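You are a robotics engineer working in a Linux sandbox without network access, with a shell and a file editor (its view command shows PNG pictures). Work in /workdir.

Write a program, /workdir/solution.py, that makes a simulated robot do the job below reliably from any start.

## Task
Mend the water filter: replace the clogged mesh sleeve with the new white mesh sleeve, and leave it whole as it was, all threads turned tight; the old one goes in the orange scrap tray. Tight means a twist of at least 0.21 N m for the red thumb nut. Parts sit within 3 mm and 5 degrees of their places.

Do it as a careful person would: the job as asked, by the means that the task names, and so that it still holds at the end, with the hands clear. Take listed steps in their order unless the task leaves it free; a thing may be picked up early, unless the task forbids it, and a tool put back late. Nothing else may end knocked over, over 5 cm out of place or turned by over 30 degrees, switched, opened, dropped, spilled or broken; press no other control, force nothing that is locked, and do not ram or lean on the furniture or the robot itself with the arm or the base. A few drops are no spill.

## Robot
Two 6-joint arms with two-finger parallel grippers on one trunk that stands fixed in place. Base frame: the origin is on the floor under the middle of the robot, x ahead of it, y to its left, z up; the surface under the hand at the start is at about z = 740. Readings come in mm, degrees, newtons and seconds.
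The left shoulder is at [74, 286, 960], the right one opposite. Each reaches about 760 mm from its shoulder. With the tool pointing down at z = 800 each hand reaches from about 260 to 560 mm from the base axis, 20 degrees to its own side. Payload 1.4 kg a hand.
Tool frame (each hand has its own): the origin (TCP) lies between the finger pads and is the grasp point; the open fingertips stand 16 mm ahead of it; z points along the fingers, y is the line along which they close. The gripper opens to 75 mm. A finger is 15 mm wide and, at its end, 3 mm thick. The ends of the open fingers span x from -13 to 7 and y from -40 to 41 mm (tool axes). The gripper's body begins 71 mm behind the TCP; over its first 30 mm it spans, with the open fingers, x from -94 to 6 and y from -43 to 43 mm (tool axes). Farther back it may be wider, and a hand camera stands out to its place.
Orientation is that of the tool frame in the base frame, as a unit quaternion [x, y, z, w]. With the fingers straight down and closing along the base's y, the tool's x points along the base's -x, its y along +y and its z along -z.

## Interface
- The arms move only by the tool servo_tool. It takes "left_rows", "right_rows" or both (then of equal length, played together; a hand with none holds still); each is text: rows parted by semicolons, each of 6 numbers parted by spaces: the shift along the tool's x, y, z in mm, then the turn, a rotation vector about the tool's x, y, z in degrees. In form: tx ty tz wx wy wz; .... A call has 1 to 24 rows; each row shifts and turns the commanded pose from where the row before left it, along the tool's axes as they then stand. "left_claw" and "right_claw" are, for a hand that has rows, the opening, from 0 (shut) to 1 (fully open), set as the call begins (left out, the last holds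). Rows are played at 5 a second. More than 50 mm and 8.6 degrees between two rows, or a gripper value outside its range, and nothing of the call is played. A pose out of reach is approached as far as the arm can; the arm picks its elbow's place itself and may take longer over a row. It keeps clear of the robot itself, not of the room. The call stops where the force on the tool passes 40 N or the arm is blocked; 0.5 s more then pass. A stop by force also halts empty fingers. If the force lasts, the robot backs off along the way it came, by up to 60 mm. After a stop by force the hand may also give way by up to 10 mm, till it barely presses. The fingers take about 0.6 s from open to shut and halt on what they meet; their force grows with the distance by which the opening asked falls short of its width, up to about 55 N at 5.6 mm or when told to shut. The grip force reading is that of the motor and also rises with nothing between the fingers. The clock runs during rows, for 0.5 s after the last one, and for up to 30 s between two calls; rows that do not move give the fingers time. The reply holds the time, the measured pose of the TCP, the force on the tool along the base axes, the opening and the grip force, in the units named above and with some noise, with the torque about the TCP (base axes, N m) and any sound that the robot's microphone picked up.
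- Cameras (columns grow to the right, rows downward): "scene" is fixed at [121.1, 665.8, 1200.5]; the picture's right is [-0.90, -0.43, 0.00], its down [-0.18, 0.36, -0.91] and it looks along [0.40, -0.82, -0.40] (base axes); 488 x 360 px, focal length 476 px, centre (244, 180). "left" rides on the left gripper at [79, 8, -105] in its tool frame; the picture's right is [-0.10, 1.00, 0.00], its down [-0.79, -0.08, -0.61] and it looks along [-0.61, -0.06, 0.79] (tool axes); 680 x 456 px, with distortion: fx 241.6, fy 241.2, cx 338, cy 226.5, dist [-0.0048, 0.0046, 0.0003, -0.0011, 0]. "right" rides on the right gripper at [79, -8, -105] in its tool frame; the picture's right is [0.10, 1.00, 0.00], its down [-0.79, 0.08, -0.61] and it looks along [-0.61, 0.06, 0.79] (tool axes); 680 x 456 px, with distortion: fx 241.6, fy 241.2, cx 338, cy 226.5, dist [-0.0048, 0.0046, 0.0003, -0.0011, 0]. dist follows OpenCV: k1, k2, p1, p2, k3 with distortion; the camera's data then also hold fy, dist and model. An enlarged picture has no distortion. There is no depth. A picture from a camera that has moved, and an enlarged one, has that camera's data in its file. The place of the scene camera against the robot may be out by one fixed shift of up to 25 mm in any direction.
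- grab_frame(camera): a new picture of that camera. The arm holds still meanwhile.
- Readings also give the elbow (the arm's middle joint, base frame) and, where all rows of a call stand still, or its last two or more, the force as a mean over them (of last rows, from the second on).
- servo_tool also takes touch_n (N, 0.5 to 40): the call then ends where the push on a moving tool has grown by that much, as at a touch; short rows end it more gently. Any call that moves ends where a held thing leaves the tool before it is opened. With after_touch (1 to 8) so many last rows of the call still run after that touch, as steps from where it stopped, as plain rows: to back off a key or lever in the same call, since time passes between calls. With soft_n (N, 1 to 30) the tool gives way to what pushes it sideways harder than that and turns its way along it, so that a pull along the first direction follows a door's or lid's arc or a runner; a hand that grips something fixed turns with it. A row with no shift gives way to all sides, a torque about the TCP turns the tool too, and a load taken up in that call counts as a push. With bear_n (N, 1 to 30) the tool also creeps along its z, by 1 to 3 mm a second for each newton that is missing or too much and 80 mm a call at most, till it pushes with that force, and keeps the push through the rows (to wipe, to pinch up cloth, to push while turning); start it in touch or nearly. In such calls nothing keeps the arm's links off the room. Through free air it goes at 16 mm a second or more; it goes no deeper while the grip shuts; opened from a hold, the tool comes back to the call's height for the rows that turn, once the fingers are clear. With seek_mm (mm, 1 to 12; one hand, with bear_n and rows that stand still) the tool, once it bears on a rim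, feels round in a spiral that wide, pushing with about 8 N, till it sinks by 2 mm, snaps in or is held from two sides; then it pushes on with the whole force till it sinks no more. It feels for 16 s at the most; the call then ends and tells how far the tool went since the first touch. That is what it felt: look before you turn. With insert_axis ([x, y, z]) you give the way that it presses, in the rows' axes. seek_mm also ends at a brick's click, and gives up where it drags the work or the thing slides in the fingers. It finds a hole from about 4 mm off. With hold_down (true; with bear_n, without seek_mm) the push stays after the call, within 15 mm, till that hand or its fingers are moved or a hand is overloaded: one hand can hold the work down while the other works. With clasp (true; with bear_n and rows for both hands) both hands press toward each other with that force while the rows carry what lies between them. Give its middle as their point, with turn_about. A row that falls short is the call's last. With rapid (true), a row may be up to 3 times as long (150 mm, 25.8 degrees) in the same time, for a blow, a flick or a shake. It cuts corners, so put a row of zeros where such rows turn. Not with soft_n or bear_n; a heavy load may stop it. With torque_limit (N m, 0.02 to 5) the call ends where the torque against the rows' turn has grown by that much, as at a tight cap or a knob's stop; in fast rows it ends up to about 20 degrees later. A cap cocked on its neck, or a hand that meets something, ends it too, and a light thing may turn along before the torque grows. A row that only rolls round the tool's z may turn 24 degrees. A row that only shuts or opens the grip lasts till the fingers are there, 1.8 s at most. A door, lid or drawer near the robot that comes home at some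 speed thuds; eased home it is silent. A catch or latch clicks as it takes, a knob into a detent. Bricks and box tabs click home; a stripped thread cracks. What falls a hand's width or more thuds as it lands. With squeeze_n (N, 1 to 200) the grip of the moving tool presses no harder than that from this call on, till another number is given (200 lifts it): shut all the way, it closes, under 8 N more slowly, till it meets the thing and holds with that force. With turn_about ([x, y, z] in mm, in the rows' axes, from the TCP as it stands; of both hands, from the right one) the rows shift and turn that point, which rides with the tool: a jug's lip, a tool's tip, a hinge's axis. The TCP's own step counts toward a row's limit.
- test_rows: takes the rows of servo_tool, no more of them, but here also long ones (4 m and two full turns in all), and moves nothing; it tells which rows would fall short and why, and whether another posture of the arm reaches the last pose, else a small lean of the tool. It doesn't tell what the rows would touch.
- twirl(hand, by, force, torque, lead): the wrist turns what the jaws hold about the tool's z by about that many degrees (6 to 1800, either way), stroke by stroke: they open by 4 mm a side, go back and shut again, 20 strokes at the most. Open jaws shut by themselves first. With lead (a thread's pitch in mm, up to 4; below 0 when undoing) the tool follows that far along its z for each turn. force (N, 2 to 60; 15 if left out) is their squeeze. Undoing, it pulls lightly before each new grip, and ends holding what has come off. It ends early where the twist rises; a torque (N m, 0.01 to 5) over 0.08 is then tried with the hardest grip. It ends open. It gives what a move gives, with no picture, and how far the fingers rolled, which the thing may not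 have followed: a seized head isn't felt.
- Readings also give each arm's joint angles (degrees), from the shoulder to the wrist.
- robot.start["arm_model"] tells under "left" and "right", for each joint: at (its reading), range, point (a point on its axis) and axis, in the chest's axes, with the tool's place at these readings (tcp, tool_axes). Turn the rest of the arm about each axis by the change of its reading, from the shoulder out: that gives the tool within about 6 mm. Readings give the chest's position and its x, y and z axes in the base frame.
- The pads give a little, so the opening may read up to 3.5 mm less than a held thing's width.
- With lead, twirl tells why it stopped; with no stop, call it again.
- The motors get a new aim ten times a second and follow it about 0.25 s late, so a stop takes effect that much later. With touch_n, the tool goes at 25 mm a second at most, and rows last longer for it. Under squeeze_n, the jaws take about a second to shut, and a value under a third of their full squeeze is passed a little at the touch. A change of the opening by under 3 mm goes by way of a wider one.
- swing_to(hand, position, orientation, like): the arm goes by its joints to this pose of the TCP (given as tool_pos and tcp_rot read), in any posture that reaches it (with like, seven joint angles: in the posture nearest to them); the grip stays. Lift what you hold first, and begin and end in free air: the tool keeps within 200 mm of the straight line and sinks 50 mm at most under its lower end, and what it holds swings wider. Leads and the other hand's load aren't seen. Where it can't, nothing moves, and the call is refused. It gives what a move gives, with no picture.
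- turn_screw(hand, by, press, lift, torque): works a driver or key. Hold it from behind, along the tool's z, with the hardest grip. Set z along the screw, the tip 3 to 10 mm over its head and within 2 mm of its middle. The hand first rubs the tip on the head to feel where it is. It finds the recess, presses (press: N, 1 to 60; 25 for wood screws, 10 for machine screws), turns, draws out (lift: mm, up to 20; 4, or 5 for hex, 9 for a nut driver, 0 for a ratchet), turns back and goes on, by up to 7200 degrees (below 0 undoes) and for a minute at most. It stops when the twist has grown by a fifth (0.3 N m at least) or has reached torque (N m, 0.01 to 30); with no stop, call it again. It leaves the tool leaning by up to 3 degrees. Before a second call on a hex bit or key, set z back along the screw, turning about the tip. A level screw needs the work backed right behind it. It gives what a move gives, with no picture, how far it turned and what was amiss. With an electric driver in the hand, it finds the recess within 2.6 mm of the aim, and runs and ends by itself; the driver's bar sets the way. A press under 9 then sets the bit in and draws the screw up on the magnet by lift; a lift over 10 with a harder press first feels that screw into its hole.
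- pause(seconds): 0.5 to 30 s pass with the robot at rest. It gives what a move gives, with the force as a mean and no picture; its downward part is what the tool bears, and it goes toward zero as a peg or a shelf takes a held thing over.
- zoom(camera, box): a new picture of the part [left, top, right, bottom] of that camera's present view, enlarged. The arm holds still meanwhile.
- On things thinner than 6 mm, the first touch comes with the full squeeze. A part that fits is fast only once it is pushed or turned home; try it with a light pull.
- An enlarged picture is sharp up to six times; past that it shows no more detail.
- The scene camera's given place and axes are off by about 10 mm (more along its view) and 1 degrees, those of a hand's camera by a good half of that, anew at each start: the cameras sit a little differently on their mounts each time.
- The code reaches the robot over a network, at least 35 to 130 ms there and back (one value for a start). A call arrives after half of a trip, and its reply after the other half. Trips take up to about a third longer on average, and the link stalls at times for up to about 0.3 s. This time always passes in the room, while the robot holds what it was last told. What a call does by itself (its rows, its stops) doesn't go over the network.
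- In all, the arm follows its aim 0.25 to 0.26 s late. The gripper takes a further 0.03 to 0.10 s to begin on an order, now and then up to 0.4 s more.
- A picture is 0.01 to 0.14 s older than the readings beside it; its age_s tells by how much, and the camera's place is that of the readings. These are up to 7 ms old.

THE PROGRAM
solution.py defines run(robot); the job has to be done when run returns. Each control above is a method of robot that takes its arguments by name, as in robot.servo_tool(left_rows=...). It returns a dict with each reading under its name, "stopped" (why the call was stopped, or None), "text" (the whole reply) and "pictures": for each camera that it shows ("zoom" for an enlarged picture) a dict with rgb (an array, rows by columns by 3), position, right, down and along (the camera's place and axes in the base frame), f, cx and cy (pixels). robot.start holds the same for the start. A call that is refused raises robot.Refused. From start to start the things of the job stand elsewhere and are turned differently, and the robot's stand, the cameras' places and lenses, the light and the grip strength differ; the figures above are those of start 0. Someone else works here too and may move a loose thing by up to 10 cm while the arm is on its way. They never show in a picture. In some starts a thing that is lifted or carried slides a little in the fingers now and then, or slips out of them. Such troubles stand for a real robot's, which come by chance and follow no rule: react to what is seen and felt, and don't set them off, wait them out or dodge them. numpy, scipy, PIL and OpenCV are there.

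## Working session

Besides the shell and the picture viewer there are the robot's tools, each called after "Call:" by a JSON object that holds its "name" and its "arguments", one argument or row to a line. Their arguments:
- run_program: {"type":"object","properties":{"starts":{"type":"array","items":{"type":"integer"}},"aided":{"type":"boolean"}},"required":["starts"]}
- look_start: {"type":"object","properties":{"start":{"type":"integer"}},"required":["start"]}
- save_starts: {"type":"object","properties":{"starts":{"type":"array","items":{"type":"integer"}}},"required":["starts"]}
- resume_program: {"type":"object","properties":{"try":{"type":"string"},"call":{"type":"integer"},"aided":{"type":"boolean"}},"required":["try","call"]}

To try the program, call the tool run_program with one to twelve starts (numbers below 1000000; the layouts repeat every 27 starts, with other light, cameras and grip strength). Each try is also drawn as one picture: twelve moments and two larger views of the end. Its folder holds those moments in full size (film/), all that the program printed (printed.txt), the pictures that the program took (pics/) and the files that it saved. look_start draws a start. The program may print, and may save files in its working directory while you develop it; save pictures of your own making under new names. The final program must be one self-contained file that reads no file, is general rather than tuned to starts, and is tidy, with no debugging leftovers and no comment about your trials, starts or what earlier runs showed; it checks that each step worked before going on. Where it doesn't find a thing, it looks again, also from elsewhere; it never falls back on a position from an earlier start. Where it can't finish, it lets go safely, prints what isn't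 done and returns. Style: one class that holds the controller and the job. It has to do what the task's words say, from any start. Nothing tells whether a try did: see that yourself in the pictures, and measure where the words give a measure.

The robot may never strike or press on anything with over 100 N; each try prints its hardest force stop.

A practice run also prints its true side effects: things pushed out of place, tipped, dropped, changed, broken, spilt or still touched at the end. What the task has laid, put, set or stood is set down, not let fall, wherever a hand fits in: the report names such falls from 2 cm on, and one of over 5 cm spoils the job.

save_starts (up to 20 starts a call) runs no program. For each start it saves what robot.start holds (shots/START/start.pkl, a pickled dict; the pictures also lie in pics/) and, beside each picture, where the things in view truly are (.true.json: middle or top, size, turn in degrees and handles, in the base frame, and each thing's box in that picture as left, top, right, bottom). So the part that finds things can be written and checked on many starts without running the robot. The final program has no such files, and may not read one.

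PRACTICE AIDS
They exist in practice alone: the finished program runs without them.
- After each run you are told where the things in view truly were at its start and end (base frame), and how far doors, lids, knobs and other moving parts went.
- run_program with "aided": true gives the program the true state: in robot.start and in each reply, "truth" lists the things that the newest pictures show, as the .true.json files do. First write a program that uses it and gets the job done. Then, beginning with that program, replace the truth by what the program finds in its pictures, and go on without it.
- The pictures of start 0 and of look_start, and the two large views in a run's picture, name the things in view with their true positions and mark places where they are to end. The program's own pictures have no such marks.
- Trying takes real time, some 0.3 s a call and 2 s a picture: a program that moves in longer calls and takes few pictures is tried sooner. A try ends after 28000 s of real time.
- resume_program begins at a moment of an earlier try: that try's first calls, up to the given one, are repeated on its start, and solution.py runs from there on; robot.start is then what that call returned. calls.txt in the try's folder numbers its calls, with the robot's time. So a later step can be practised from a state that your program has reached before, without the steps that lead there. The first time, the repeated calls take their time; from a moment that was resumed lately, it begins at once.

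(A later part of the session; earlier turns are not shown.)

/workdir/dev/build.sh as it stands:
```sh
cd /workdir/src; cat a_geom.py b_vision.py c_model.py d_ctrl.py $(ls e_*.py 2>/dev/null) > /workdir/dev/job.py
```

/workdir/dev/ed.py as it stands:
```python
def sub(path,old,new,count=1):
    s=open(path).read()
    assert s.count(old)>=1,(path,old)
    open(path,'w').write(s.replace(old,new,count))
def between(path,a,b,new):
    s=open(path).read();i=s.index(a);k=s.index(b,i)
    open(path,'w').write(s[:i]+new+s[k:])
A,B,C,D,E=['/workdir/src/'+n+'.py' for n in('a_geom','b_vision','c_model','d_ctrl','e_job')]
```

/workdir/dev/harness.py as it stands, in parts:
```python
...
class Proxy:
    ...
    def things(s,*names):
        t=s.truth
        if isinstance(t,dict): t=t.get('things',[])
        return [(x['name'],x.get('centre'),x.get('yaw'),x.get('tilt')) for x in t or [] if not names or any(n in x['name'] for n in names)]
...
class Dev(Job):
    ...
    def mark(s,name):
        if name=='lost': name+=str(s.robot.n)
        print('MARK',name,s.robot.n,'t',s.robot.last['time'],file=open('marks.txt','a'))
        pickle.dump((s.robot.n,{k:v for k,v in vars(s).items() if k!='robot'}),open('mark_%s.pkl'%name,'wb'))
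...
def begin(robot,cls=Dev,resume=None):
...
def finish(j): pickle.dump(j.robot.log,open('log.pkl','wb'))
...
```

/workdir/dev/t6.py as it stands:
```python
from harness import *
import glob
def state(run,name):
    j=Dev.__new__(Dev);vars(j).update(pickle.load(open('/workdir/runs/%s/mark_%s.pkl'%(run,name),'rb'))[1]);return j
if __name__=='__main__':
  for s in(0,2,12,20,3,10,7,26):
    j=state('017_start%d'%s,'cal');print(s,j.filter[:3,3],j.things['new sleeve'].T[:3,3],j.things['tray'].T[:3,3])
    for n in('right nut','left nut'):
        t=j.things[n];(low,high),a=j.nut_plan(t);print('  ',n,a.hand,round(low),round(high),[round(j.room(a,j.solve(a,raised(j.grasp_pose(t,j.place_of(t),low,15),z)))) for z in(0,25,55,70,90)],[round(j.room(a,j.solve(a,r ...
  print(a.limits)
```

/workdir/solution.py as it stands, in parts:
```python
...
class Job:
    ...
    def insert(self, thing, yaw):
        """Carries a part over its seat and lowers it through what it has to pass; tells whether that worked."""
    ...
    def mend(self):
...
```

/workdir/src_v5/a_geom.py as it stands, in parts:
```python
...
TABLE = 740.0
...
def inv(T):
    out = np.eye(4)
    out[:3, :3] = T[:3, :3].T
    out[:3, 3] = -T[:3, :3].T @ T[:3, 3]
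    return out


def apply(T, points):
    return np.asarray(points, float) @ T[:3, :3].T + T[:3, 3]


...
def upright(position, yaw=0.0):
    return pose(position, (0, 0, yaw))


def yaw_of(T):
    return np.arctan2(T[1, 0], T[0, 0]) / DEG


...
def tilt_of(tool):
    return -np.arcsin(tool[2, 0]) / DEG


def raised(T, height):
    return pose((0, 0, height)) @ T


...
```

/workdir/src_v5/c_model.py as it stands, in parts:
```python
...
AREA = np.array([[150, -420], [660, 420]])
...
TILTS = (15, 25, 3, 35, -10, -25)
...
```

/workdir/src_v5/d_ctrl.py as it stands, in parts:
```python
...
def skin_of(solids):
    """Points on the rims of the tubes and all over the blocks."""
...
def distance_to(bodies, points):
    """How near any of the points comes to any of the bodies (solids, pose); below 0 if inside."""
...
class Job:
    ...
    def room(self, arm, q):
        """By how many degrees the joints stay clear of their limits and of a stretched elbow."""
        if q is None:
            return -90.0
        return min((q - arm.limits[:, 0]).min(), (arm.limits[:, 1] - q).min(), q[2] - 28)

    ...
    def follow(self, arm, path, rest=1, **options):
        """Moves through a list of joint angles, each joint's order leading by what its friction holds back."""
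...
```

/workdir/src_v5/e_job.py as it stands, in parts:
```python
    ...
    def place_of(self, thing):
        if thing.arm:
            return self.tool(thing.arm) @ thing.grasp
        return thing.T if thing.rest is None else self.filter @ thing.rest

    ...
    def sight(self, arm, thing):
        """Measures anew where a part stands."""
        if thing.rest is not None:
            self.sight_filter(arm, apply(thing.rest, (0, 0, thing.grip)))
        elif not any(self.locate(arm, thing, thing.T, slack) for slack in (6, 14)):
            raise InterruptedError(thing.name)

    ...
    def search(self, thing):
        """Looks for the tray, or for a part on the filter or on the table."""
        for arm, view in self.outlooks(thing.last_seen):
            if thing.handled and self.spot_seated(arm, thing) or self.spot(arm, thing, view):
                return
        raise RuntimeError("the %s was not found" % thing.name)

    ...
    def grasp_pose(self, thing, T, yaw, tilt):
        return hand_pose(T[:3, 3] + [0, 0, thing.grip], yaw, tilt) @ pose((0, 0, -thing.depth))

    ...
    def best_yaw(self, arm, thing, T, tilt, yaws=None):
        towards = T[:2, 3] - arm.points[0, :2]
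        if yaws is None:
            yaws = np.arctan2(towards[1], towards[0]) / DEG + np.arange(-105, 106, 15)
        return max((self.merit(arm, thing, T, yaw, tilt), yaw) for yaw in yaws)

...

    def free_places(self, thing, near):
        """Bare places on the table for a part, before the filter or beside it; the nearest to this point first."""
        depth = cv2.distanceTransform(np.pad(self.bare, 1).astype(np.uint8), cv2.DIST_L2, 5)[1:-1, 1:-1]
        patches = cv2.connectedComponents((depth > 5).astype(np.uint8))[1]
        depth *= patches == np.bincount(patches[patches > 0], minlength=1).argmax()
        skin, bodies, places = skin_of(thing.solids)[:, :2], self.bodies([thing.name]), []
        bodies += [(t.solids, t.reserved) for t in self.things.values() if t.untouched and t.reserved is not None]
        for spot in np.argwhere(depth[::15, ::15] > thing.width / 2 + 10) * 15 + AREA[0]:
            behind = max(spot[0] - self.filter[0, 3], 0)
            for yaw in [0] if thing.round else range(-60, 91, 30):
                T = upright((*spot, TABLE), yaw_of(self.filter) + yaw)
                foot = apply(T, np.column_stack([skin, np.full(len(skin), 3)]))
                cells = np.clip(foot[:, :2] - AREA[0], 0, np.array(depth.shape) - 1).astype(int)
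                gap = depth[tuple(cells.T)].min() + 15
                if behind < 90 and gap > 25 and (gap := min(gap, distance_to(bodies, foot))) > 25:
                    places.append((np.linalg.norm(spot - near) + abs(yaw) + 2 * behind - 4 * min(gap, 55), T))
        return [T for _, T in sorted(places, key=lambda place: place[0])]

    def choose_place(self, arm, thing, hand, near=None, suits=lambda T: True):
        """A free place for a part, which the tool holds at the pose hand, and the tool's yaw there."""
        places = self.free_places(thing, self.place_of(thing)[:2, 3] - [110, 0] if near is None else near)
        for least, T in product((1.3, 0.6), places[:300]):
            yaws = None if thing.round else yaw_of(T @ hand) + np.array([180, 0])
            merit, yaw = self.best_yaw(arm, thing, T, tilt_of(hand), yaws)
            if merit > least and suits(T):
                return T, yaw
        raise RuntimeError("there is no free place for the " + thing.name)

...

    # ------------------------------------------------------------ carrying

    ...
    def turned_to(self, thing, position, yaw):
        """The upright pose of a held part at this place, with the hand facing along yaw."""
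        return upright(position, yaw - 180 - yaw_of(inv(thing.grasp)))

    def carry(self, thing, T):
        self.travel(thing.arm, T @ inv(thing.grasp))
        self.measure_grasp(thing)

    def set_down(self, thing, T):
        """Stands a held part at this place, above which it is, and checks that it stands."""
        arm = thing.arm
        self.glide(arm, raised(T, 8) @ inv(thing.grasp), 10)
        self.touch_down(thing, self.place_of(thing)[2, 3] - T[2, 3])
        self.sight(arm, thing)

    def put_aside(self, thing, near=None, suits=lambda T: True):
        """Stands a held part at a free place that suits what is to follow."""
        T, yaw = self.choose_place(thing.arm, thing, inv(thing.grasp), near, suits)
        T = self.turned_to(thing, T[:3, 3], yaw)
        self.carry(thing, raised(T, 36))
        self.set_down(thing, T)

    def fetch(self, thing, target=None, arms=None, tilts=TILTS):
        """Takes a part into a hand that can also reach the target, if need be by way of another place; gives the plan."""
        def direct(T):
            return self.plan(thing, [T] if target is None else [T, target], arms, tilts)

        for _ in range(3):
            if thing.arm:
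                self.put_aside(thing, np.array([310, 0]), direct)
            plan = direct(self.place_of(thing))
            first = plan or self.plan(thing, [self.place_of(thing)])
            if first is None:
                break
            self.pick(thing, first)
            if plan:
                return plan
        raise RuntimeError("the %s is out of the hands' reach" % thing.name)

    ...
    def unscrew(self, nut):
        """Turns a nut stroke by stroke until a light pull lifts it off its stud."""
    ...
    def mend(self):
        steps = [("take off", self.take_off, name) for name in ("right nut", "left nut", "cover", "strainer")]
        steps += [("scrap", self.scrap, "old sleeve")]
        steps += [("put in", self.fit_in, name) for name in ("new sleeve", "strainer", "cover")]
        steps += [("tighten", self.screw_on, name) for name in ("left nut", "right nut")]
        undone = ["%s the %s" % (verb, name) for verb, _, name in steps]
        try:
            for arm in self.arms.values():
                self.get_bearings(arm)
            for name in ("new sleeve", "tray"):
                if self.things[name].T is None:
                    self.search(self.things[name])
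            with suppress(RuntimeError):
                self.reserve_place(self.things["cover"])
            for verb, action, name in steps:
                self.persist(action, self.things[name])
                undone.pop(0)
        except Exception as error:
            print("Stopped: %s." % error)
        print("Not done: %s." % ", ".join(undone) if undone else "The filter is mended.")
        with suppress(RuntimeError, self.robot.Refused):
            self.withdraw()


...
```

View /workdir/dev/m.png

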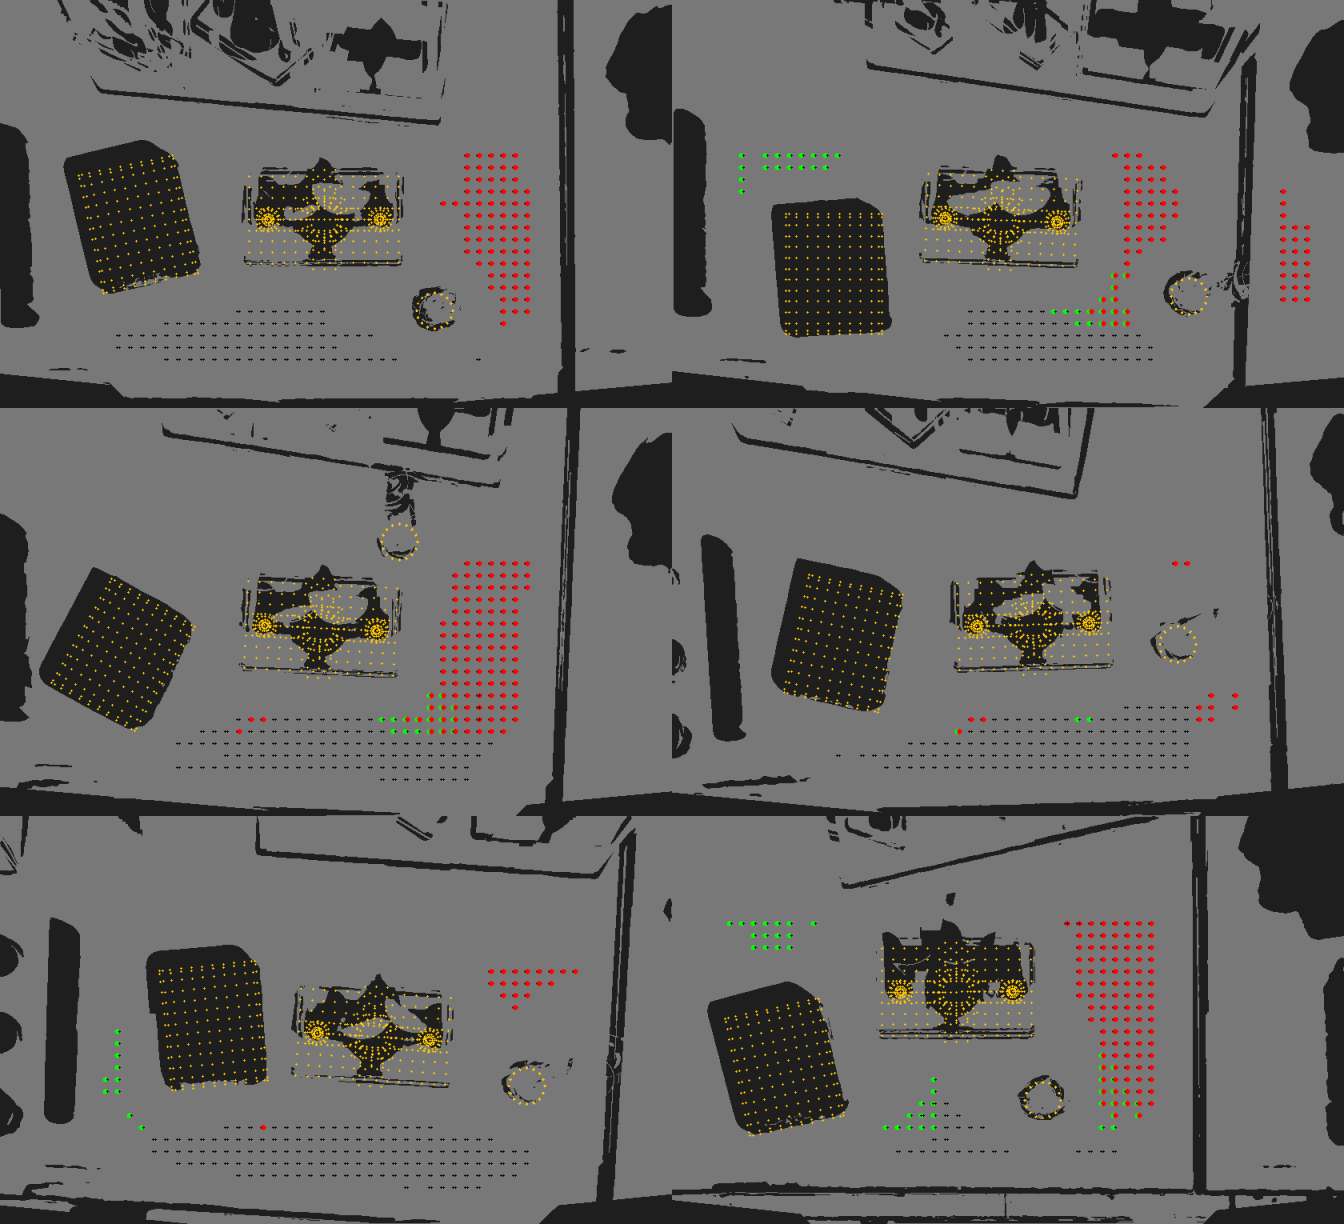

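```bash
cd /workdir && cat > /tmp/e7.py <<'E'
from ed import *
between(E,'    def choose_place','    # ------------------------------------------------------------ carrying','''    def reachable(self, arm, thing, hand, places, least):
        """Those places at which the arm, holding a part with the tool at the pose hand, has this merit; with the yaw."""
        for T in places:
            yaws = None if thing.round else yaw_of(T @ hand) + np.array([180, 0])
            merit, yaw = self.best_yaw(arm, thing, T, tilt_of(hand), yaws)
            if merit > least:
                yield T, yaw

    def reserve_place(self, thing):
        """Keeps a place free for a bulky part, so that the parts before it don't take up the room."""
        seat, places = self.place_of(thing), self.free_places(thing)
        for least, tilt, arm in product((1.6, 0.6), TILTS, self.arms.values()):
            plan = self.plan(thing, [seat], [arm], [tilt])
            if plan and plan.merit > least - 0.5:
                hand = inv(seat) @ self.grasp_pose(thing, seat, plan.yaws[0], tilt)
                for T, yaw in self.reachable(arm, thing, hand, places, least):
                    thing.reserved = upright(T[:3, 3], yaw - plan.yaws[0] + yaw_of(seat))
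                    return

''')
between(E,'    def put_aside','    def fetch','''    def put_aside(self, thing, near=None, suits=lambda T: True):
        """Stands a held part at a free place that suits what is to follow."""
        places = self.free_places(thing, near)
        for least in (1.3, 0.5):
            for T, yaw in self.reachable(thing.arm, thing, inv(thing.grasp), places, least):
                if suits(T):
                    T = self.turned_to(thing, T[:3, 3], yaw)
                    self.carry(thing, raised(T, 36))
                    self.set_down(thing, T)
                    return
        raise RuntimeError("there is no free place for the " + thing.name)

''')
between(E,'    def free_places','    def reachable','''    def free_places(self, thing, near=None):
        """Bare places on the table for a part, before the filter or beside it; the nearest to this point first."""
        near = self.place_of(thing)[:2, 3] - [110, 0] if near is None else near
        bare = self.bare[:int(self.filter[0, 3] + 140 - AREA[0, 0])]
        depth = cv2.distanceTransform(np.pad(bare, 1).astype(np.uint8), cv2.DIST_L2, 5)[1:-1, 1:-1]
        patches = cv2.connectedComponents((depth > 5).astype(np.uint8))[1]
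        depth *= patches == np.bincount(patches[patches > 0], minlength=1).argmax()
        skin, bodies, places = skin_of(thing.solids)[:, :2], self.bodies([thing.name]), []
        bodies += [(t.solids, t.reserved) for t in self.things.values()
                   if t is not thing and t.untouched and t.reserved is not None]
        for spot in np.argwhere(depth[::15, ::15] > thing.width / 2 + 10) * 15 + AREA[0]:
            for yaw in [0] if thing.round else range(-60, 91, 30):
                T = upright((*spot, TABLE), yaw_of(self.filter) + yaw)
                foot = apply(T, np.column_stack([skin, np.full(len(skin), 3)]))
                cells = np.clip(foot[:, :2] - AREA[0], 0, np.array(depth.shape) - 1).astype(int)
                gap = depth[tuple(cells.T)].min() + 15
                if gap > 25 and (gap := min(gap, distance_to(bodies, foot))) > 25:
                    behind = max(spot[0] - self.filter[0, 3], 0)
                    places.append((np.linalg.norm(spot - near) + abs(yaw) + 2 * behind - 4 * min(gap, 55), T))
        return [T for _, T in sorted(places, key=lambda place: place[0])[:400]]

''')
sub(E,'''            with suppress(RuntimeError):
                self.reserve_place(self.things["cover"])
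''','''            self.reserve_place(self.things["cover"])
''')
sub(E,'''        if thing.rest is not None:
            self.unscrew(thing) if "nut" in thing.name else self.fetch(thing)
''','''        if thing.rest is not None and "nut" in thing.name:
            self.unscrew(thing)
        elif thing.rest is not None:
            self.fetch(thing, thing.reserved)
''')
E
PYTHONPATH=dev python3 /tmp/e7.py && bash dev/build.sh && export OMP_NUM_THREADS=1 && cd dev && (timeout 1170 python3 dry.py 0 13 > /tmp/d1 2>&1 & timeout 1170 python3 dry.py 13 26 > /tmp/d2 2>&1; wait; cat /tmp/d1 /tmp/d2)
```

```text
Still running in the background as job /tmp/bash_jobs.1000/d8d1c97a761f (pid 4682).
```

```bash
cat /tmp/d1 /tmp/d2 | cut -c1-220
```

```text
0 020_start19 F[385.  15.] yaw 0 S[ 272. -123.] ok rt 1.4 room 2.8 calls 217 new s:r-10 Nl15:220 Nr15:225
1 020_start1 F[446.  44.] yaw -2 S[ 431. -123.] ok rt 1.3 room 2.8 calls 219 new s:l25 new s:r25 strai:l-25 Nl15:220 Nr15:225
2 020_start5 F[ 437. -106.] yaw -0 S[577. -68.] ok rt 1.0 room 3.6 calls 212 old s:l25 new s:r35 new s:l25 Nr15:225 Nr15:225
3 020_start14 F[385.   8.] yaw -2 S[ 290. -226.] ok rt 1.8 room 5.7 calls 223 Nl15:220 Nr15:220
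4 020_start15 F[ 491. -112.] yaw -1 S[ 372. -153.] ok rt 1.5 room 2.3 calls 212 old s:l35 Nr15:200 Nr15:225
5 020_start16 F[385.  19.] yaw -3 S[492. -79.] ok rt 1.8 room 3.9 calls 220 new s:r25 Nl15:220 Nr15:225
6 020_start17 F[442.  57.] yaw -4 S[ 377. -117.] ok rt 1.5 room 3.9 calls 212 new s:l25 new s:r25 Nl15:220 Nr15:225
7 020_start18 F[389. -31.] yaw 2 S[ 364. -212.] ok rt 1.9 room 5.8 calls 225 Nl15:220 Nr15:220
8 020_start22 F[484.  69.] yaw 3 S[ 403. -123.] ok rt 1.2 room 5.9 calls 219 new s:l25 new s:l35 Nl15:220 right:r22 Nr22:155
9 020_start23 F[454. -70.] yaw 3 S[ 530. -238.] ok rt 1.3 room 0.8 calls 221 strai:r-25 Nl15:225 Nr15:220
10 020_start24 F[384. -47.] yaw -4 S[ 322. -239.] ok rt 1.0 room 5.8 calls 217 Nl15:220 Nr15:220
11 020_start25 F[440.  64.] yaw 0 S[305. -44.] ok rt 0.9 room 4.3 calls 215 new s:l35 cover:l-10 Nl15:220 Nr15:220
12 017_start0 F[ 516. -107.] yaw 3 S[ 415. -204.] ok rt 1.1 room 0.3 calls 212 old s:l35 Nr15:195 Nr15:220
13 017_start2 F[ 493. -113.] yaw 2 S[ 518. -295.] ok rt 1.3 room 3.0 calls 222 old s:l35 Nr15:160 Nr15:220
14 017_start12 F[483.  70.] yaw 2 S[ 423. -106.] ok rt 1.2 room 6.5 calls 224 new s:l25 new s:r35 Nl15:220 right:l22 Nl22:125
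15 017_start20 F[496.  52.] yaw -2 S[ 477. -190.] ok rt 1.0 room 2.6 calls 224 new s:r35 new s:r35 Nl15:220 right:r22 right:r22 Nr22:155
16 017_start3 F[376.  65.] yaw 3 S[241. -46.] ok rt 1.5 room -2.0 calls 217 new s:l-10 Nl15:225 Nr15:225
17 017_start10 F[380. -82.] yaw -2 S[216. -52.] ok rt 0.9 room 3.7 calls 215 old s:l25 new s:r-10 Nr15:225 Nr15:225
18 017_start7 F[ 398. -108.] yaw 4 S[ 434. -294.] ok rt 1.4 room 3.8 calls 209 Nr15:220 Nr15:225
19 017_start26 F[443.  -6.] yaw -2 S[ 297. -195.] ok rt 1.6 room 5.8 calls 220 Nl15:220 Nr15:220
20 018_start4 F[445.  -9.] yaw -1 S[ 498. -162.] ok rt 1.0 room 2.7 calls 213 Nl15:225 Nr15:220
21 018_start6 F[388. -37.] yaw 2 S[ 262. -211.] ok rt 1.2 room 3.5 calls 224 new s:r-10 Nl15:220 Nr15:225
22 018_start8 F[435. -23.] yaw -2 S[ 354. -191.] ok rt 1.2 room 3.8 calls 215 old s:l25 Nl15:220 Nr15:225
23 018_start9 F[444.  91.] yaw -0 S[ 457. -104.] ok rt 1.3 room 2.8 calls 215 new s:l25 new s:l35 cover:l35 Nl15:225 Nl15:225
24 018_start11 F[453. -47.] yaw -1 S[ 480. -230.] ok rt 0.9 room 1.8 calls 215 old s:l25 Nl15:225 Nr15:225
25 018_start13 F[ 453. -124.] yaw 0 S[ 321. -182.] ok rt 1.0 room 3.2 calls 216 old s:l25 Nr15:225 Nr15:225
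```

```bash
cd /workdir && cat > dev/sol_dev.py <<'E'
import sys,traceback; sys.path.insert(0,'/workdir/dev')
from harness import *
def run(robot):
    j=begin(robot)
    try: j.mend();j.mark('done')
    except Exception: traceback.print_exc(file=sys.stdout)
    finally: finish(j)
E
cp dev/sol_dev.py solution.py
```

```text
(no output)
```

Call:
{"name": "run_program", "arguments": {
  "starts": [109,113,122,123,124,125,126,127,103,104,105,106]
}}

```text
start 109: the program ran to its end; ended at 878 s after 440 calls; force stops 0; side effects: none; picture: runs/021_start109/film.png
truly, at the start (base frame, mm): 
truly, at the end (base frame, mm): 
#366 twists at 0.05 [0.39 0.49 0.49] True
#427 twists at 0.03 [0.36 0.45 0.59] True
The filter is mended.

start 113: the program ran to its end; ended at 976 s after 495 calls; force stops 0; side effects: none; picture: runs/021_start113/film.png
truly, at the start (base frame, mm): 
truly, at the end (base frame, mm): 
#299 SLID cover [ 3.98  1.31 14.6 ] 0.5
  #300 STOPPED stopped in row 8 (right hand): the held thing left the tool
The cover is not where it should be; looking for it.
#404 twists at 0.07 [0.29 0.43 0.45] True
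#477 twists at 0.07 [0.42 0.52 0.62] True
The filter is mended.

start 122: the program ran to its end; ended at 906 s after 460 calls; force stops 0; side effects: none; picture: runs/021_start122/film.png
truly, at the start (base frame, mm): 
truly, at the end (base frame, mm): 
#343 SLID left nut [0.95 0.22 3.38] 1.1
#381 twists at 0.06 [0.35 0.51 0.48] True
#445 twists at 0.07 [0.38 0.53 0.47] True
The filter is mended.

start 123: the program ran to its end; ended at 990 s after 535 calls; force stops 0; side effects: none; picture: runs/021_start123/film.png
truly, at the start (base frame, mm): 
truly, at the end (base frame, mm): 
#300 SLID cover [2.39 0.46 9.21] 1.3
#404 twists at 1.06 [0.08 0.07 0.09] False
#416 twists at 0.95 [0.08 0.09 0.06] False
#429 twists at 0.85 [0.05 0.08 0.02] False
#441 twists at 0.74 [0.09 0.09 0.07] False
#453 twists at 0.05 [0.42 0.52 0.59] True
#520 twists at 0.06 [0.4  0.44 0.52] True
The filter is mended.

start 124: the program ran to its end; ended at 908 s after 458 calls; force stops 0; side effects: none; picture: runs/021_start124/film.png
truly, at the start (base frame, mm): 
truly, at the end (base frame, mm): 
#374 twists at 0.05 [0.28 0.51 0.51] True
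#442 twists at 0.06 [0.39 0.51 0.56] True
The filter is mended.

start 125: the program ran to its end; ended at 948 s after 476 calls; force stops 0; side effects: none; picture: runs/021_start125/film.png
truly, at the start (base frame, mm): 
truly, at the end (base frame, mm): 
  #77 STOPPED stopped in row 9 (right hand): the held thing left the tool
The right nut is not where it should be; looking for it.
#382 twists at 0.06 [0.35 0.44 0.55] True
#444 twists at 1.00 [0.04 0.11 0.05] False
#460 twists at 0.07 [0.35 0.46 0.48] True
The filter is mended.

start 126: the program ran to its end; ended at 919 s after 459 calls; force stops 0; side effects: none; picture: runs/021_start126/film.png
truly, at the start (base frame, mm): 
truly, at the end (base frame, mm): 
#368 twists at 0.05 [0.42 0.5  0.54] True
#444 twists at 0.04 [0.28 0.49 0.55] True
The filter is mended.

start 127: the program ran to its end; ended at 909 s after 457 calls; force stops 0; side effects: none; picture: runs/021_start127/film.png
truly, at the start (base frame, mm): 
truly, at the end (base frame, mm): 
#380 twists at 0.05 [0.39 0.53 0.53] True
#443 twists at 0.06 [0.29 0.47 0.48] True
The filter is mended.

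start 103: the program ran to its end; ended at 952 s after 519 calls; force stops 0; side effects: none; picture: runs/021_start103/film.png
truly, at the start (base frame, mm): white mesh sleeve middle [399.0, -128.0, 776.0], turned -170.0 degrees; filter cover middle [490.0, 60.0, 822.0], turned -90.0 degrees; red thumb nut middle [490.0, 130.0, 813.0], turned -90.0 degrees; red thumb nut middle [490.0, -10.0, 813.0], turned -90.0 degrees; scrap tray top [415.0, 242.0, 744.0], turned -96.0 degrees; orange scrap tray middle [415.0, 242.0, 755.0], turned -96.0 degrees; filter body middle [490.0, 60.0, 781.0], turned -90.0 degrees; hold-down bar middle [480.0, 445.0, 748.0], turned 2.0 degrees
truly, at the end (base frame, mm): 
  #150 STOPPED stopped in row 11 (left hand): the held thing left the tool
The left nut is not where it should be; looking for it.
#291 SLID strainer [-2.33 -0.24  2.69] 0.2
#361 SLID left nut [ 0.62 -4.27 -0.36] 0.5
#378 blocked left nut 14.0
#386 blocked left nut 16.5
#426 twists at 0.07 [0.4  0.53 0.54] True
#502 twists at 0.01 [0.36 0.48 0.59] True
The filter is mended.

start 104: the program ran to its end; ended at 907 s after 447 calls; force stops 0; side effects: none; picture: runs/021_start104/film.png
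truly, at the start (base frame, mm): 
truly, at the end (base frame, mm): 
#369 twists at 0.04 [0.34 0.44 0.44] True
#396 SLID right nut [1.82 0.07 4.75] 1.3
#432 twists at 0.03 [0.4  0.63 0.61] True
The filter is mended.

start 105: the program ran to its end; ended at 904 s after 449 calls; force stops 0; side effects: none; picture: runs/021_start105/film.png
truly, at the start (base frame, mm): 
truly, at the end (base frame, mm): 
#355 twists at 0.08 [0.38 0.49 0.57] True
#395 blocked right nut 15.3
#433 twists at 0.06 [0.36 0.44 0.53] True
The filter is mended.

start 106: the program ran to its end; ended at 1154 s after 655 calls; force stops 0; side effects: none; picture: runs/021_start106/film.png
truly, at the start (base frame, mm): 
truly, at the end (base frame, mm): 
#377 blocked left nut 14.1
#425 twists at 0.04 [0.4  0.51 0.54] True
#461 blocked right nut 15.8
#469 blocked right nut 16.8
#487 blocked right nut 16.8
#502 blocked right nut 14.9
#511 blocked right nut 15.4
#553 twists at 1.17 [0.05 0.07 0.07] False
#565 twists at 1.04 [0.05 0.04 0.05] False
#577 twists at 0.92 [0.07 0.05 0.07] False
#590 twists at 0.81 [0.1  0.06 0.02] False
#602 twists at 0.70 [0.05 0.05 0.08] False
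#614 twists at 0.58 [ 0.03 -0.02  0.05] False
#627 twists at 0.44 [0.07 0.05 0.09] False
#639 twists at 0.06 [0.37 0.48 0.55] True
The filter is mended.
```

```bash
cd /workdir; python3 - <<'E'
import cv2,numpy as np
ims=[]
for s in (109,113,122,123,124,125,126,127,103,104,105,106):
    im=cv2.imread('runs/021_start%d/film.png'%s)[600:,:];im=cv2.resize(im,None,fx=.7,fy=.7,interpolation=cv2.INTER_AREA);cv2.putText(im,str(s),(2,20),0,.6,(0,255,255),2);ims.append(im)
cv2.imwrite('dev/m.png',np.vstack([np.hstack(ims[k:k+2]) for k in range(0,12,2)]))
E
grep -h sits runs/021_*/marks.txt | awk '{$1="";print}' | sed 's/sits True//' | sort | cut -c1-60 | paste - - 
```

```text
 cover  [ 0.67 -0.63 0.18] lean 0.1 yaw 0.2	 cover  [ 0.81 -1.34 0.2 ] lean 0.1 yaw 0.4
 cover  [ 0.89 -0.54 0.08] lean 0.3 yaw 0.0	 cover  [ 0.9 -0.83 0.13] lean 0.3 yaw -0.2
 cover  [ 1.01 -0.19 0.17] lean 0.2 yaw -0.1	 cover  [ 1.07 -0.03 0.11] lean 0.2 yaw 0.1
 cover  [ 1.27 -1.41 0.1 ] lean 0.4 yaw -0.3	 cover  [-1. -0.1 0.08] lean 0.4 yaw 0.1
 cover  [0.58 0.42 0. ] lean 0.1 yaw 0.6	 cover  [0.74 0.32 0.16] lean 0.1 yaw -0.1
 cover  [1.23 1.02 0.11] lean 0.4 yaw -0.0	 cover  [1.35 1.28 0.12] lean 0.5 yaw 0.1
 left nut  [ 0.13 -0.04 -0. ] lean 0.9 yaw 0.0	 left nut  [ 0.25 -0.05 -0.15] lean 0.9 yaw 0.0
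 left nut  [ 0.27 0.14 -0.03] lean 1.1 yaw -0.0	 left nut  [ 0.31 -0.07 -0.12] lean 1.0 yaw -0.0
 left nut  [ 0.59 0.12 -0.63] lean 0.7 yaw -0.0	 left nut  [-0.01 -0.04 0.16] lean 0.7 yaw -0.0
 left nut  [-0.14 0.12 0.29] lean 0.9 yaw -0.0	 left nut  [-0.23 0.12 0.44] lean 1.0 yaw -0.0
 left nut  [0.03 0.14 0.21] lean 1.2 yaw -0.0	 left nut  [0.05 0.07 0.16] lean 0.8 yaw 0.0
 left nut  [0.19 0.08 0.04] lean 1.0 yaw 0.0	 left nut  [0.19 0.17 0.14] lean 1.2 yaw -0.0
 new sleeve  [ 0.6 -1.13 -0.38] lean 0.3 yaw -1.0	 new sleeve  [ 0.69 -0.51 -0.47] lean 0.2 yaw 21.4
 new sleeve  [ 0.71 -0.17 -0.46] lean 0.2 yaw 14.4	 new sleeve  [ 0.74 0.23 -0.42] lean 0.2 yaw 24.3
 new sleeve  [-0.07 0.48 -0.32] lean 0.5 yaw -18.1	 new sleeve  [-0.27 0.63 -0.4 ] lean 0.6 yaw 20.3
 new sleeve  [-0.32 0.37 -0.45] lean 0.3 yaw 16.1	 new sleeve  [-0.41 0.07 -0.23] lean 0.4 yaw 12.7
 new sleeve  [-0.41 0.95 -0.68] lean 0.5 yaw 3.1	 new sleeve  [-0.56 1.66 -0.43] lean 0.2 yaw 21.7
 new sleeve  [-0.87 0.06 -0.4 ] lean 0.5 yaw 19.0	 new sleeve  [-1.18 0.22 -0.27] lean 0.3 yaw 22.6
 right nut  [ 0.04 -0.21 -0.17] lean 0.7 yaw 0.0	 right nut  [ 0.16 -0.22 -0.11] lean 1.5 yaw 0.0
 right nut  [ 0.19 0.16 -0.36] lean 0.7 yaw 0.0	 right nut  [ 0.23 0.31 -0.49] lean 0.7 yaw -0.0
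 right nut  [ 0.29 -0.11 -0.45] lean 0.6 yaw 0.0	 right nut  [ 0.31 0.01 -0.34] lean 1.3 yaw -0.0
 right nut  [ 0.43 -0. -0.64] lean 0.7 yaw -0.0	 right nut  [ 0.5 -0.06 -0.54] lean 1.2 yaw 0.0
 right nut  [ 0.62 0.02 -0.7 ] lean 0.3 yaw 0.0	 right nut  [ 0.95 0.09 -1.2 ] lean 0.4 yaw 0.0
 right nut  [-0.02 0.2 -0.42] lean 1.2 yaw 0.0	 right nut  [-0.17 0.34 -0.06] lean 1.4 yaw -0.0
 strainer  [ 0.14 -1.1 -0.15] lean 1.2 yaw -78.2	 strainer  [ 0.65 -0.04 -0.94] lean 0.6 yaw 0.4
 strainer  [ 0.94 -0.89 -0.93] lean 0.6 yaw 0.5	 strainer  [-0.24 1.85 -0.66] lean 1.0 yaw -0.0
 strainer  [-0.4 2.36 -0.06] lean 1.0 yaw -0.4	 strainer  [-0.56 -0.51 0.5 ] lean 1.6 yaw -0.2
 strainer  [-0.8 0.69 0.14] lean 1.3 yaw -0.2	 strainer  [-0.82 -1.17 -0.59] lean 0.9 yaw 0.2
 strainer  [-0.84 0.89 0.29] lean 1.4 yaw 74.2	 strainer  [-1.08 0.84 -0.69] lean 0.9 yaw -0.9
 strainer  [-1.36 0.22 -0.44] lean 0.7 yaw -70.3	 strainer  [0.02 1.02 0.11] lean 1.2 yaw 0.5
```

View /workdir/dev/m.png

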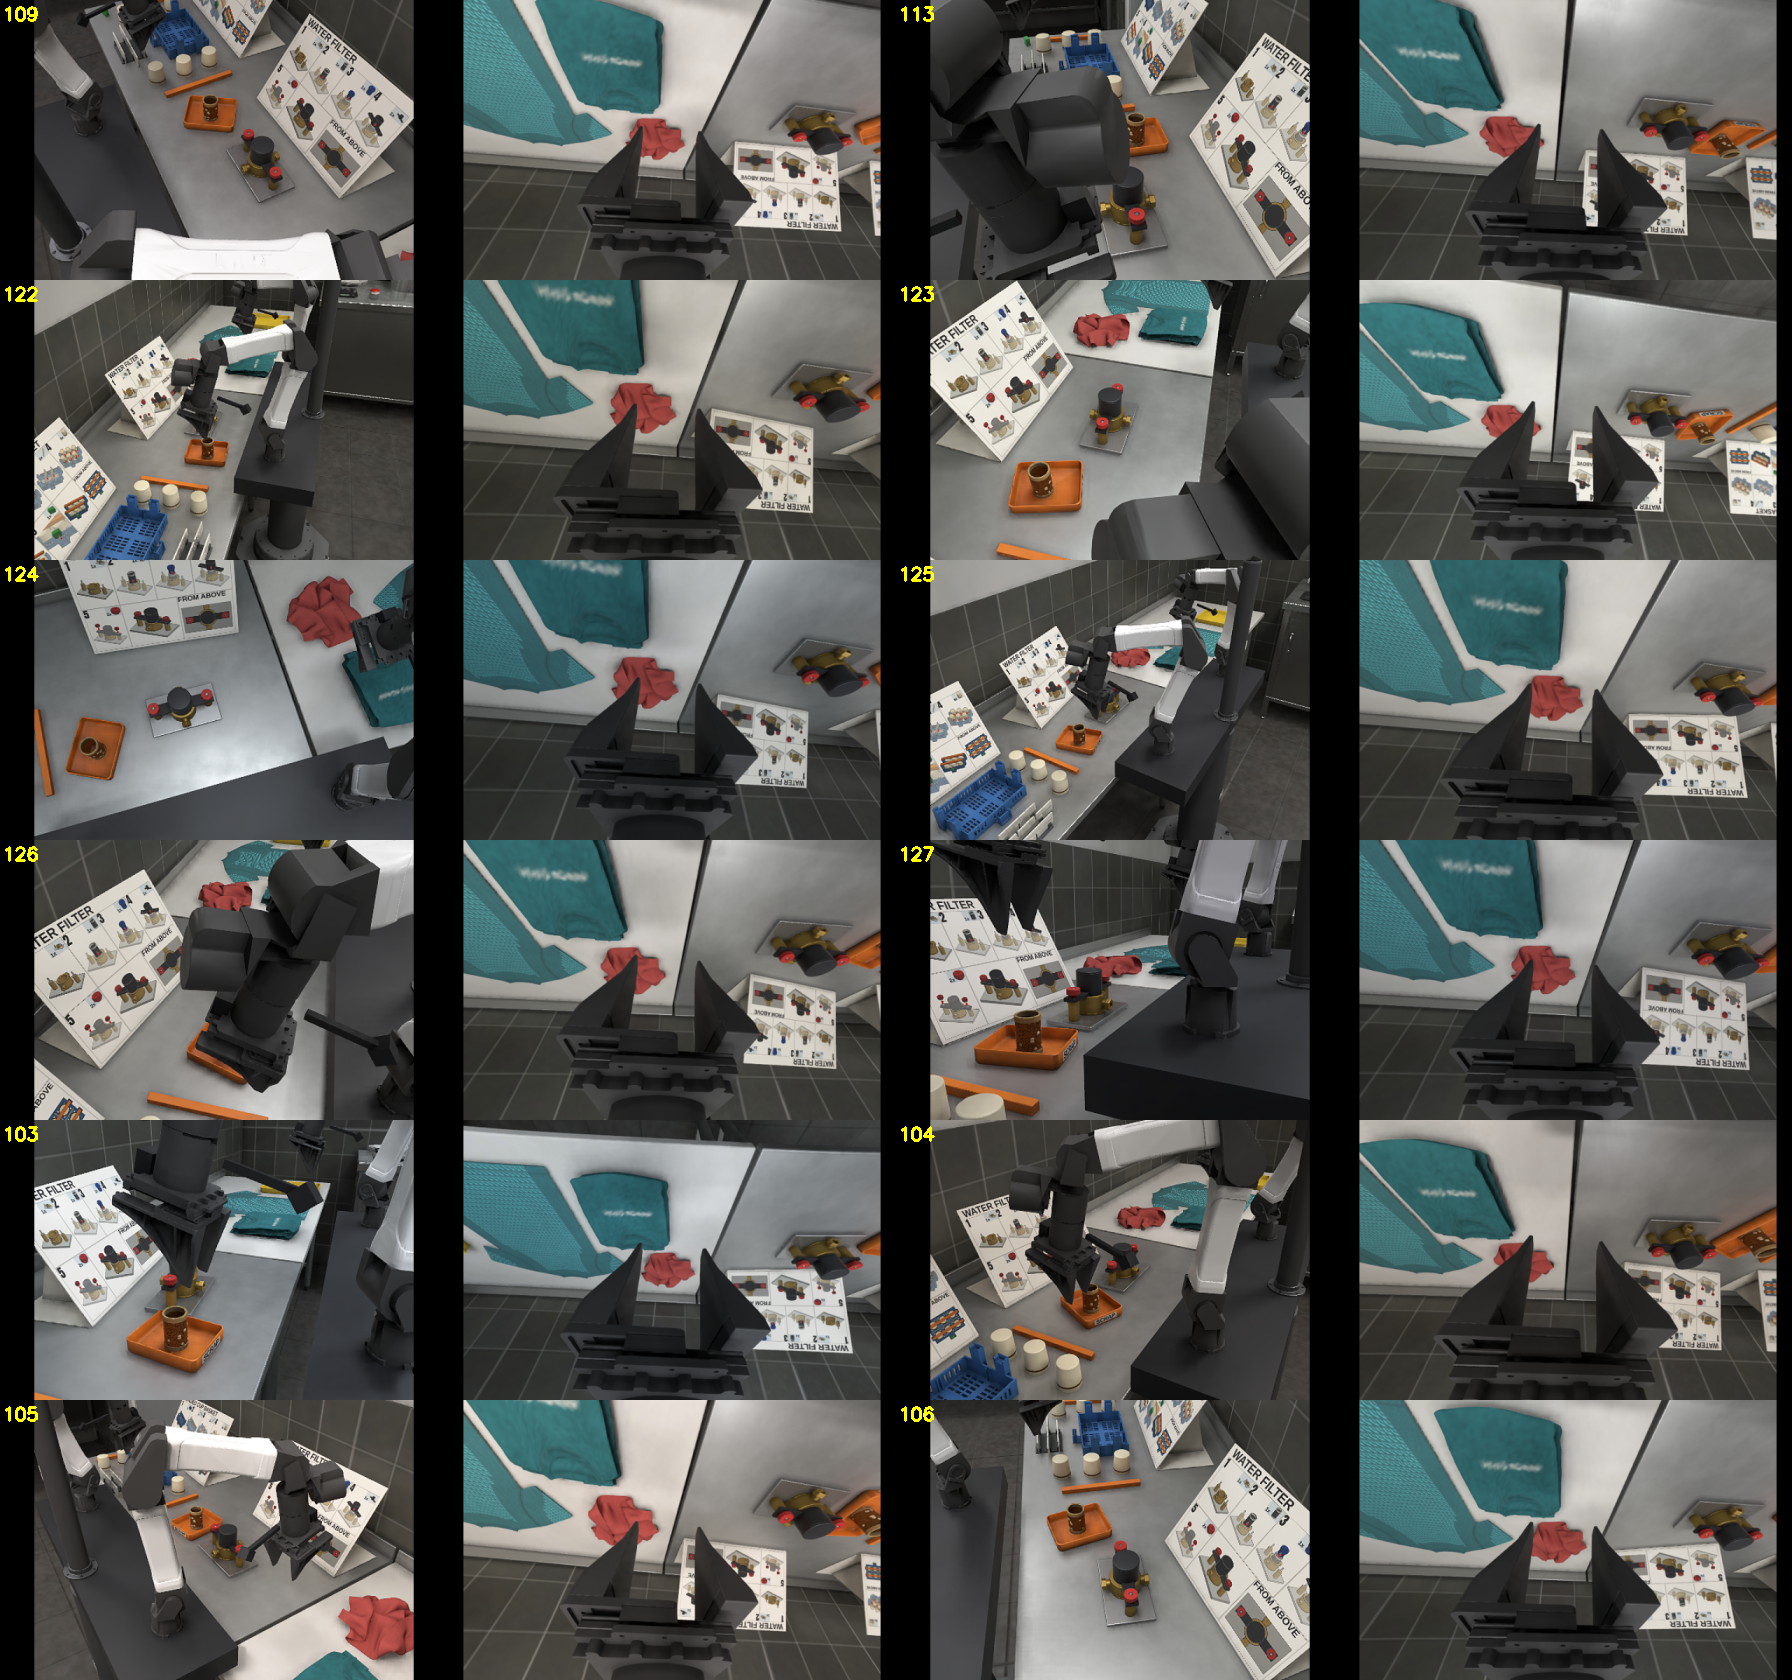

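```bash
cd /workdir && cat > dev/lg2.py <<'E'
import pickle,sys,numpy as np
run,a,b=sys.argv[1],int(sys.argv[2]),int(sys.argv[3]);fits={}
for l in open('/workdir/runs/%s/fits.txt'%run):
    n=int(l.split()[0]);import re;sh=float(re.search(r' ([\d.]+) lean',l)[1])
    if n not in fits or sh>fits[n][0]+.02: fits[n]=(sh,l.strip())
for n,name,kw,r in pickle.load(open('/workdir/runs/%s/log.pkl'%run,'rb')):
    if not a<=n<=b: continue
    if name=='zoom': print('   ',fits.get(n,(0,'%d look'%n))[1]);continue
    h=kw.get('hand') or ('left' if 'left_rows' in kw else 'right')
    print(n,'%.1f'%r['time'],name[:5],h[0],len(kw.get(h+'_rows','').split(';')),kw.get(h+'_claw') and round(kw[h+'_claw'],2),r[h+'_tool_pos'],'F',r[h+'_force'],'op',r[h+'_opening'],r[h+'_finger_force'],(r['stopped'] or '')[:70])
E
python3 dev/lg2.py 021_start113 292 322; echo; python3 dev/lg2.py 021_start125 72 92; echo;  python3 dev/lg2.py 021_start103 144 165
```

```text
    292 cover 0.98 lean 0.3 d [-0.1  1.3 -0.5] at [283.9 -44.2 740.5] yaw 150.1
293 560.9 servo r 7 None [285.8, -30.5, 815.8] F [0.4, -0.2, 0.4] op 74.8 0.1 
    294 cover 0.95 lean 0.4 d [ 0.2  0.1 -0. ] at [284.3 -44.2 740.5] yaw 150.1
295 563.6 servo r 8 None [285.2, -31.2, 781.0] F [-0.5, 0.4, 1.7] op 74.8 0.1 
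296 565.1 servo r 4 0.0 [285.3, -30.7, 780.9] F [0.0, -0.5, 3.1] op 58.3 51.7 
297 567.3 servo r 5 None [286.9, -29.4, 797.9] F [-1.0, 0.2, -1.1] op 58.3 51.5 
    298 cover* 0.02 lean 0.1 d [-2.3  0.5  3.3] at [283.2 -42.2 760.8] yaw 150.3
    299 cover* 0.90 lean 0.4 d [ -0.4  -1.4 -15.1] at [285.1 -44.1 742.4] yaw 150.0
300 572.8 servo r 8 None [288.0, -30.7, 910.1] F [0.9, 0.4, 0.8] op 0.0 39.6 stopped in row 8 (right hand): the held thing left the tool; the comma
301 573.5 swing r 1 None [287.8, -30.7, 910.2] F [-0.1, 0.0, 0.6] op 0.0 40.0 
302 579.0 servo r 24 None [250.9, -38.2, 955.3] F [-1.1, -0.4, -0.8] op 0.0 40.0 
303 581.4 servo r 9 None [254.1, -28.6, 959.0] F [0.7, 0.1, -1.0] op 0.0 40.8 
304 582.2 swing r 1 None [254.0, -28.7, 959.2] F [0.4, 0.5, -1.0] op 0.0 40.4 
    305 look
    306 filter 0.96 lean 0.6 d [-1.9  0.5 -0.7] at [ 436.7 -104.7  740. ] yaw -0.4
    307 cover 0.20 lean 0.8 d [ 0.5  6.3 -1.7] at [443.3 -99.8 789.9] yaw -0.3
    308 cover 1.00 lean 0.2 d [ 1.1 -0.5  1.2] at [284.1 -46.5 741.2] yaw -30.0
309 590.9 servo r 16 None [275.6, -386.5, 993.4] F [1.6, 0.1, 0.8] op 0.0 40.3 
310 595.4 servo l 19 1.0 [286.6, -36.0, 841.5] F [-0.7, 0.3, 0.2] op 74.5 0.1 
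311 596.1 swing l 1 None [284.4, -37.7, 841.6] F [-1.3, 2.7, -0.6] op 74.5 0.0 
    312 cover 0.99 lean 0.2 d [ 0.4 -1.  -0. ] at [284.6 -47.6 741.2] yaw -30.1
313 598.6 servo l 7 None [282.1, -37.8, 819.0] F [0.0, 0.3, 2.2] op 74.5 0.1 
    314 cover 0.99 lean 0.3 d [-0.5  0.8 -0.1] at [284.1 -46.8 741.1] yaw -30.1
315 601.2 servo l 8 None [281.5, -38.9, 782.9] F [0.9, 0.4, 0.8] op 74.5 0.1 
316 602.8 servo l 4 0.0 [281.3, -38.9, 782.9] F [-0.7, -0.1, 2.1] op 57.6 51.5 
317 604.4 servo l 5 None [279.9, -36.3, 798.0] F [-0.1, -0.9, -2.3] op 57.6 52.0 
    318 cover* 0.84 lean 0.5 d [-0.3  0.6 -0.7] at [282.6 -43.6 755.8] yaw -29.9
319 607.0 servo l 5 None [280.6, -35.0, 876.7] F [-0.7, 0.3, -1.6] op 57.6 51.5 
320 610.2 servo l 13 None [435.2, -94.9, 904.3] F [-3.3, 3.3, -2.2] op 57.6 51.8 
321 611.0 swing l 1 None [435.1, -94.4, 905.5] F [-3.8, 3.7, -2.3] op 57.6 51.7 
    322 cover* 0.93 lean 0.8 d [-0.1  0.   0.2] at [ 433.6 -105.   861.9] yaw -1.1

72 159.4 servo r 14 0.5 [439.9, -5.8, 836.7] F [-4.0, -2.4, -0.4] op 37.9 0.0 
73 163.0 servo r 14 0.0 [440.3, -9.0, 837.1] F [-0.6, -0.6, -0.2] op 27.9 57.8 
74 164.1 servo r 2 None [439.7, -9.5, 841.6] F [0.1, -0.3, -0.6] op 27.9 57.7 
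75 165.3 servo r 2 None [440.9, -9.3, 836.4] F [-2.8, -0.6, 4.6] op 27.9 58.5 
76 168.9 servo r 14 0.5 [439.4, -5.5, 837.0] F [-4.7, -3.3, -0.3] op 36.8 0.1 
77 172.0 servo r 14 0.0 [460.9, 4.4, 843.9] F [0.1, 0.0, 0.1] op 0.1 44.5 stopped in row 9 (right hand): the held thing left the tool; the comma
78 173.3 servo r 2 0.21 [458.0, 2.2, 842.9] F [-1.2, -0.5, -0.3] op 16.0 0.1 
79 175.1 servo r 6 None [456.5, 0.6, 881.3] F [0.0, 0.0, -1.8] op 16.0 0.1 
80 175.9 swing r 1 None [458.9, 1.2, 883.7] F [-1.1, -1.0, -0.3] op 16.0 0.0 
81 178.4 servo r 9 None [399.9, -10.6, 955.9] F [-0.7, -1.3, -0.4] op 16.0 0.0 
82 179.2 swing r 1 None [399.9, -10.5, 955.9] F [-0.3, -0.4, -0.5] op 16.0 0.0 
    83 look
    84 filter 0.91 lean 0.0 d [1.2 0.2 0.7] at [442.6  56.1 739.8] yaw -3.4
    85 right nut 0.89 lean 0.2 d [2.1 0.2 3.5] at [438.9 -13.8 810.4] yaw -3.8
86 184.6 servo r 6 0.5 [433.5, -7.0, 886.1] F [2.8, 1.6, 0.4] op 37.2 0.0 
87 185.4 swing r 1 None [433.6, -7.2, 886.0] F [2.1, 0.8, 0.0] op 37.2 0.0 
    88 filter 0.99 lean 0.3 d [ 1.9 -1.2  1. ] at [443.3  54.7 740.1] yaw -3.6
89 188.0 servo r 8 None [437.8, -9.0, 853.9] F [-0.2, -0.5, -0.3] op 37.2 0.0 
    90 filter 0.94 lean 0.1 d [-0.9  0.2 -0.9] at [442.   55.  739.4] yaw -3.6
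91 190.1 servo r 6 None [437.1, -7.8, 835.5] F [-0.4, -0.5, 1.4] op 37.2 0.0 
92 192.9 servo r 10 0.0 [441.8, -10.1, 836.3] F [-4.2, -3.2, -0.8] op 28.0 58.4 

144 303.0 servo l 2 None [493.6, 132.3, 833.7] F [0.8, 0.0, 5.9] op 28.5 53.8 
145 306.6 servo l 14 0.5 [489.8, 137.1, 832.4] F [-5.4, 1.6, 0.3] op 37.7 0.1 
146 310.2 servo l 14 0.0 [492.1, 129.5, 832.8] F [-1.2, 1.6, -0.4] op 28.4 54.2 
147 311.2 servo l 2 None [488.5, 128.4, 837.9] F [-1.4, 1.2, -2.1] op 28.5 53.8 
148 312.2 servo l 2 None [489.1, 127.3, 832.7] F [3.0, -2.5, 6.7] op 28.4 54.2 
149 315.8 servo l 14 0.5 [489.9, 136.4, 834.0] F [-5.0, 2.1, -0.1] op 37.8 0.0 
150 318.7 servo l 14 0.0 [452.7, 138.2, 833.6] F [1.9, -0.9, -0.2] op 0.2 41.8 stopped in row 11 (left hand): the held thing left the tool; the comma
151 319.8 servo l 2 0.22 [455.0, 137.0, 833.4] F [0.6, -0.2, 0.8] op 15.9 0.1 
152 321.6 servo l 6 None [456.8, 136.7, 874.2] F [0.7, 0.2, -1.5] op 15.9 0.1 
153 322.4 swing l 1 None [453.2, 137.6, 878.7] F [0.3, -0.3, 0.0] op 15.9 0.0 
154 324.0 servo l 5 None [449.7, 134.8, 955.2] F [1.4, -1.0, -0.6] op 15.9 0.1 
155 324.8 swing l 1 None [450.3, 134.2, 958.0] F [0.1, -0.4, -1.7] op 15.9 0.0 
    156 look
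    157 filter 0.43 lean 0.4 d [-1.7 -2.3  0. ] at [482.   66.3 739.8] yaw 4.9
    158 right nut 0.92 lean 0.7 d [-5.3 -2.5  1.8] at [473.9 136.  809.4] yaw 3.7
159 330.8 servo l 6 0.5 [486.1, 131.7, 883.7] F [-0.1, -0.2, 1.0] op 36.9 0.1 
160 331.5 swing l 1 None [485.6, 131.4, 882.4] F [-3.5, 0.6, 0.6] op 36.9 0.1 
    161 filter 0.47 lean 0.4 d [-1.5 -1.7 -0.5] at [482.1  66.9 739.3] yaw 4.8
    162 filter 0.93 lean 0.7 d [-1.2 -0.9 -0.3] at [482.5  67.7 739.5] yaw 7.9
163 334.4 servo l 8 None [482.7, 130.3, 849.4] F [0.2, 0.3, 0.8] op 36.9 0.0 
164 336.4 servo l 7 None [481.1, 129.0, 847.2] F [-0.9, 0.8, 0.5] op 36.9 0.1 
    165 filter 0.93 lean 0.5 d [-0.6  0.2 -0.3] at [481.8  66.9 740. ] yaw 7.7
```

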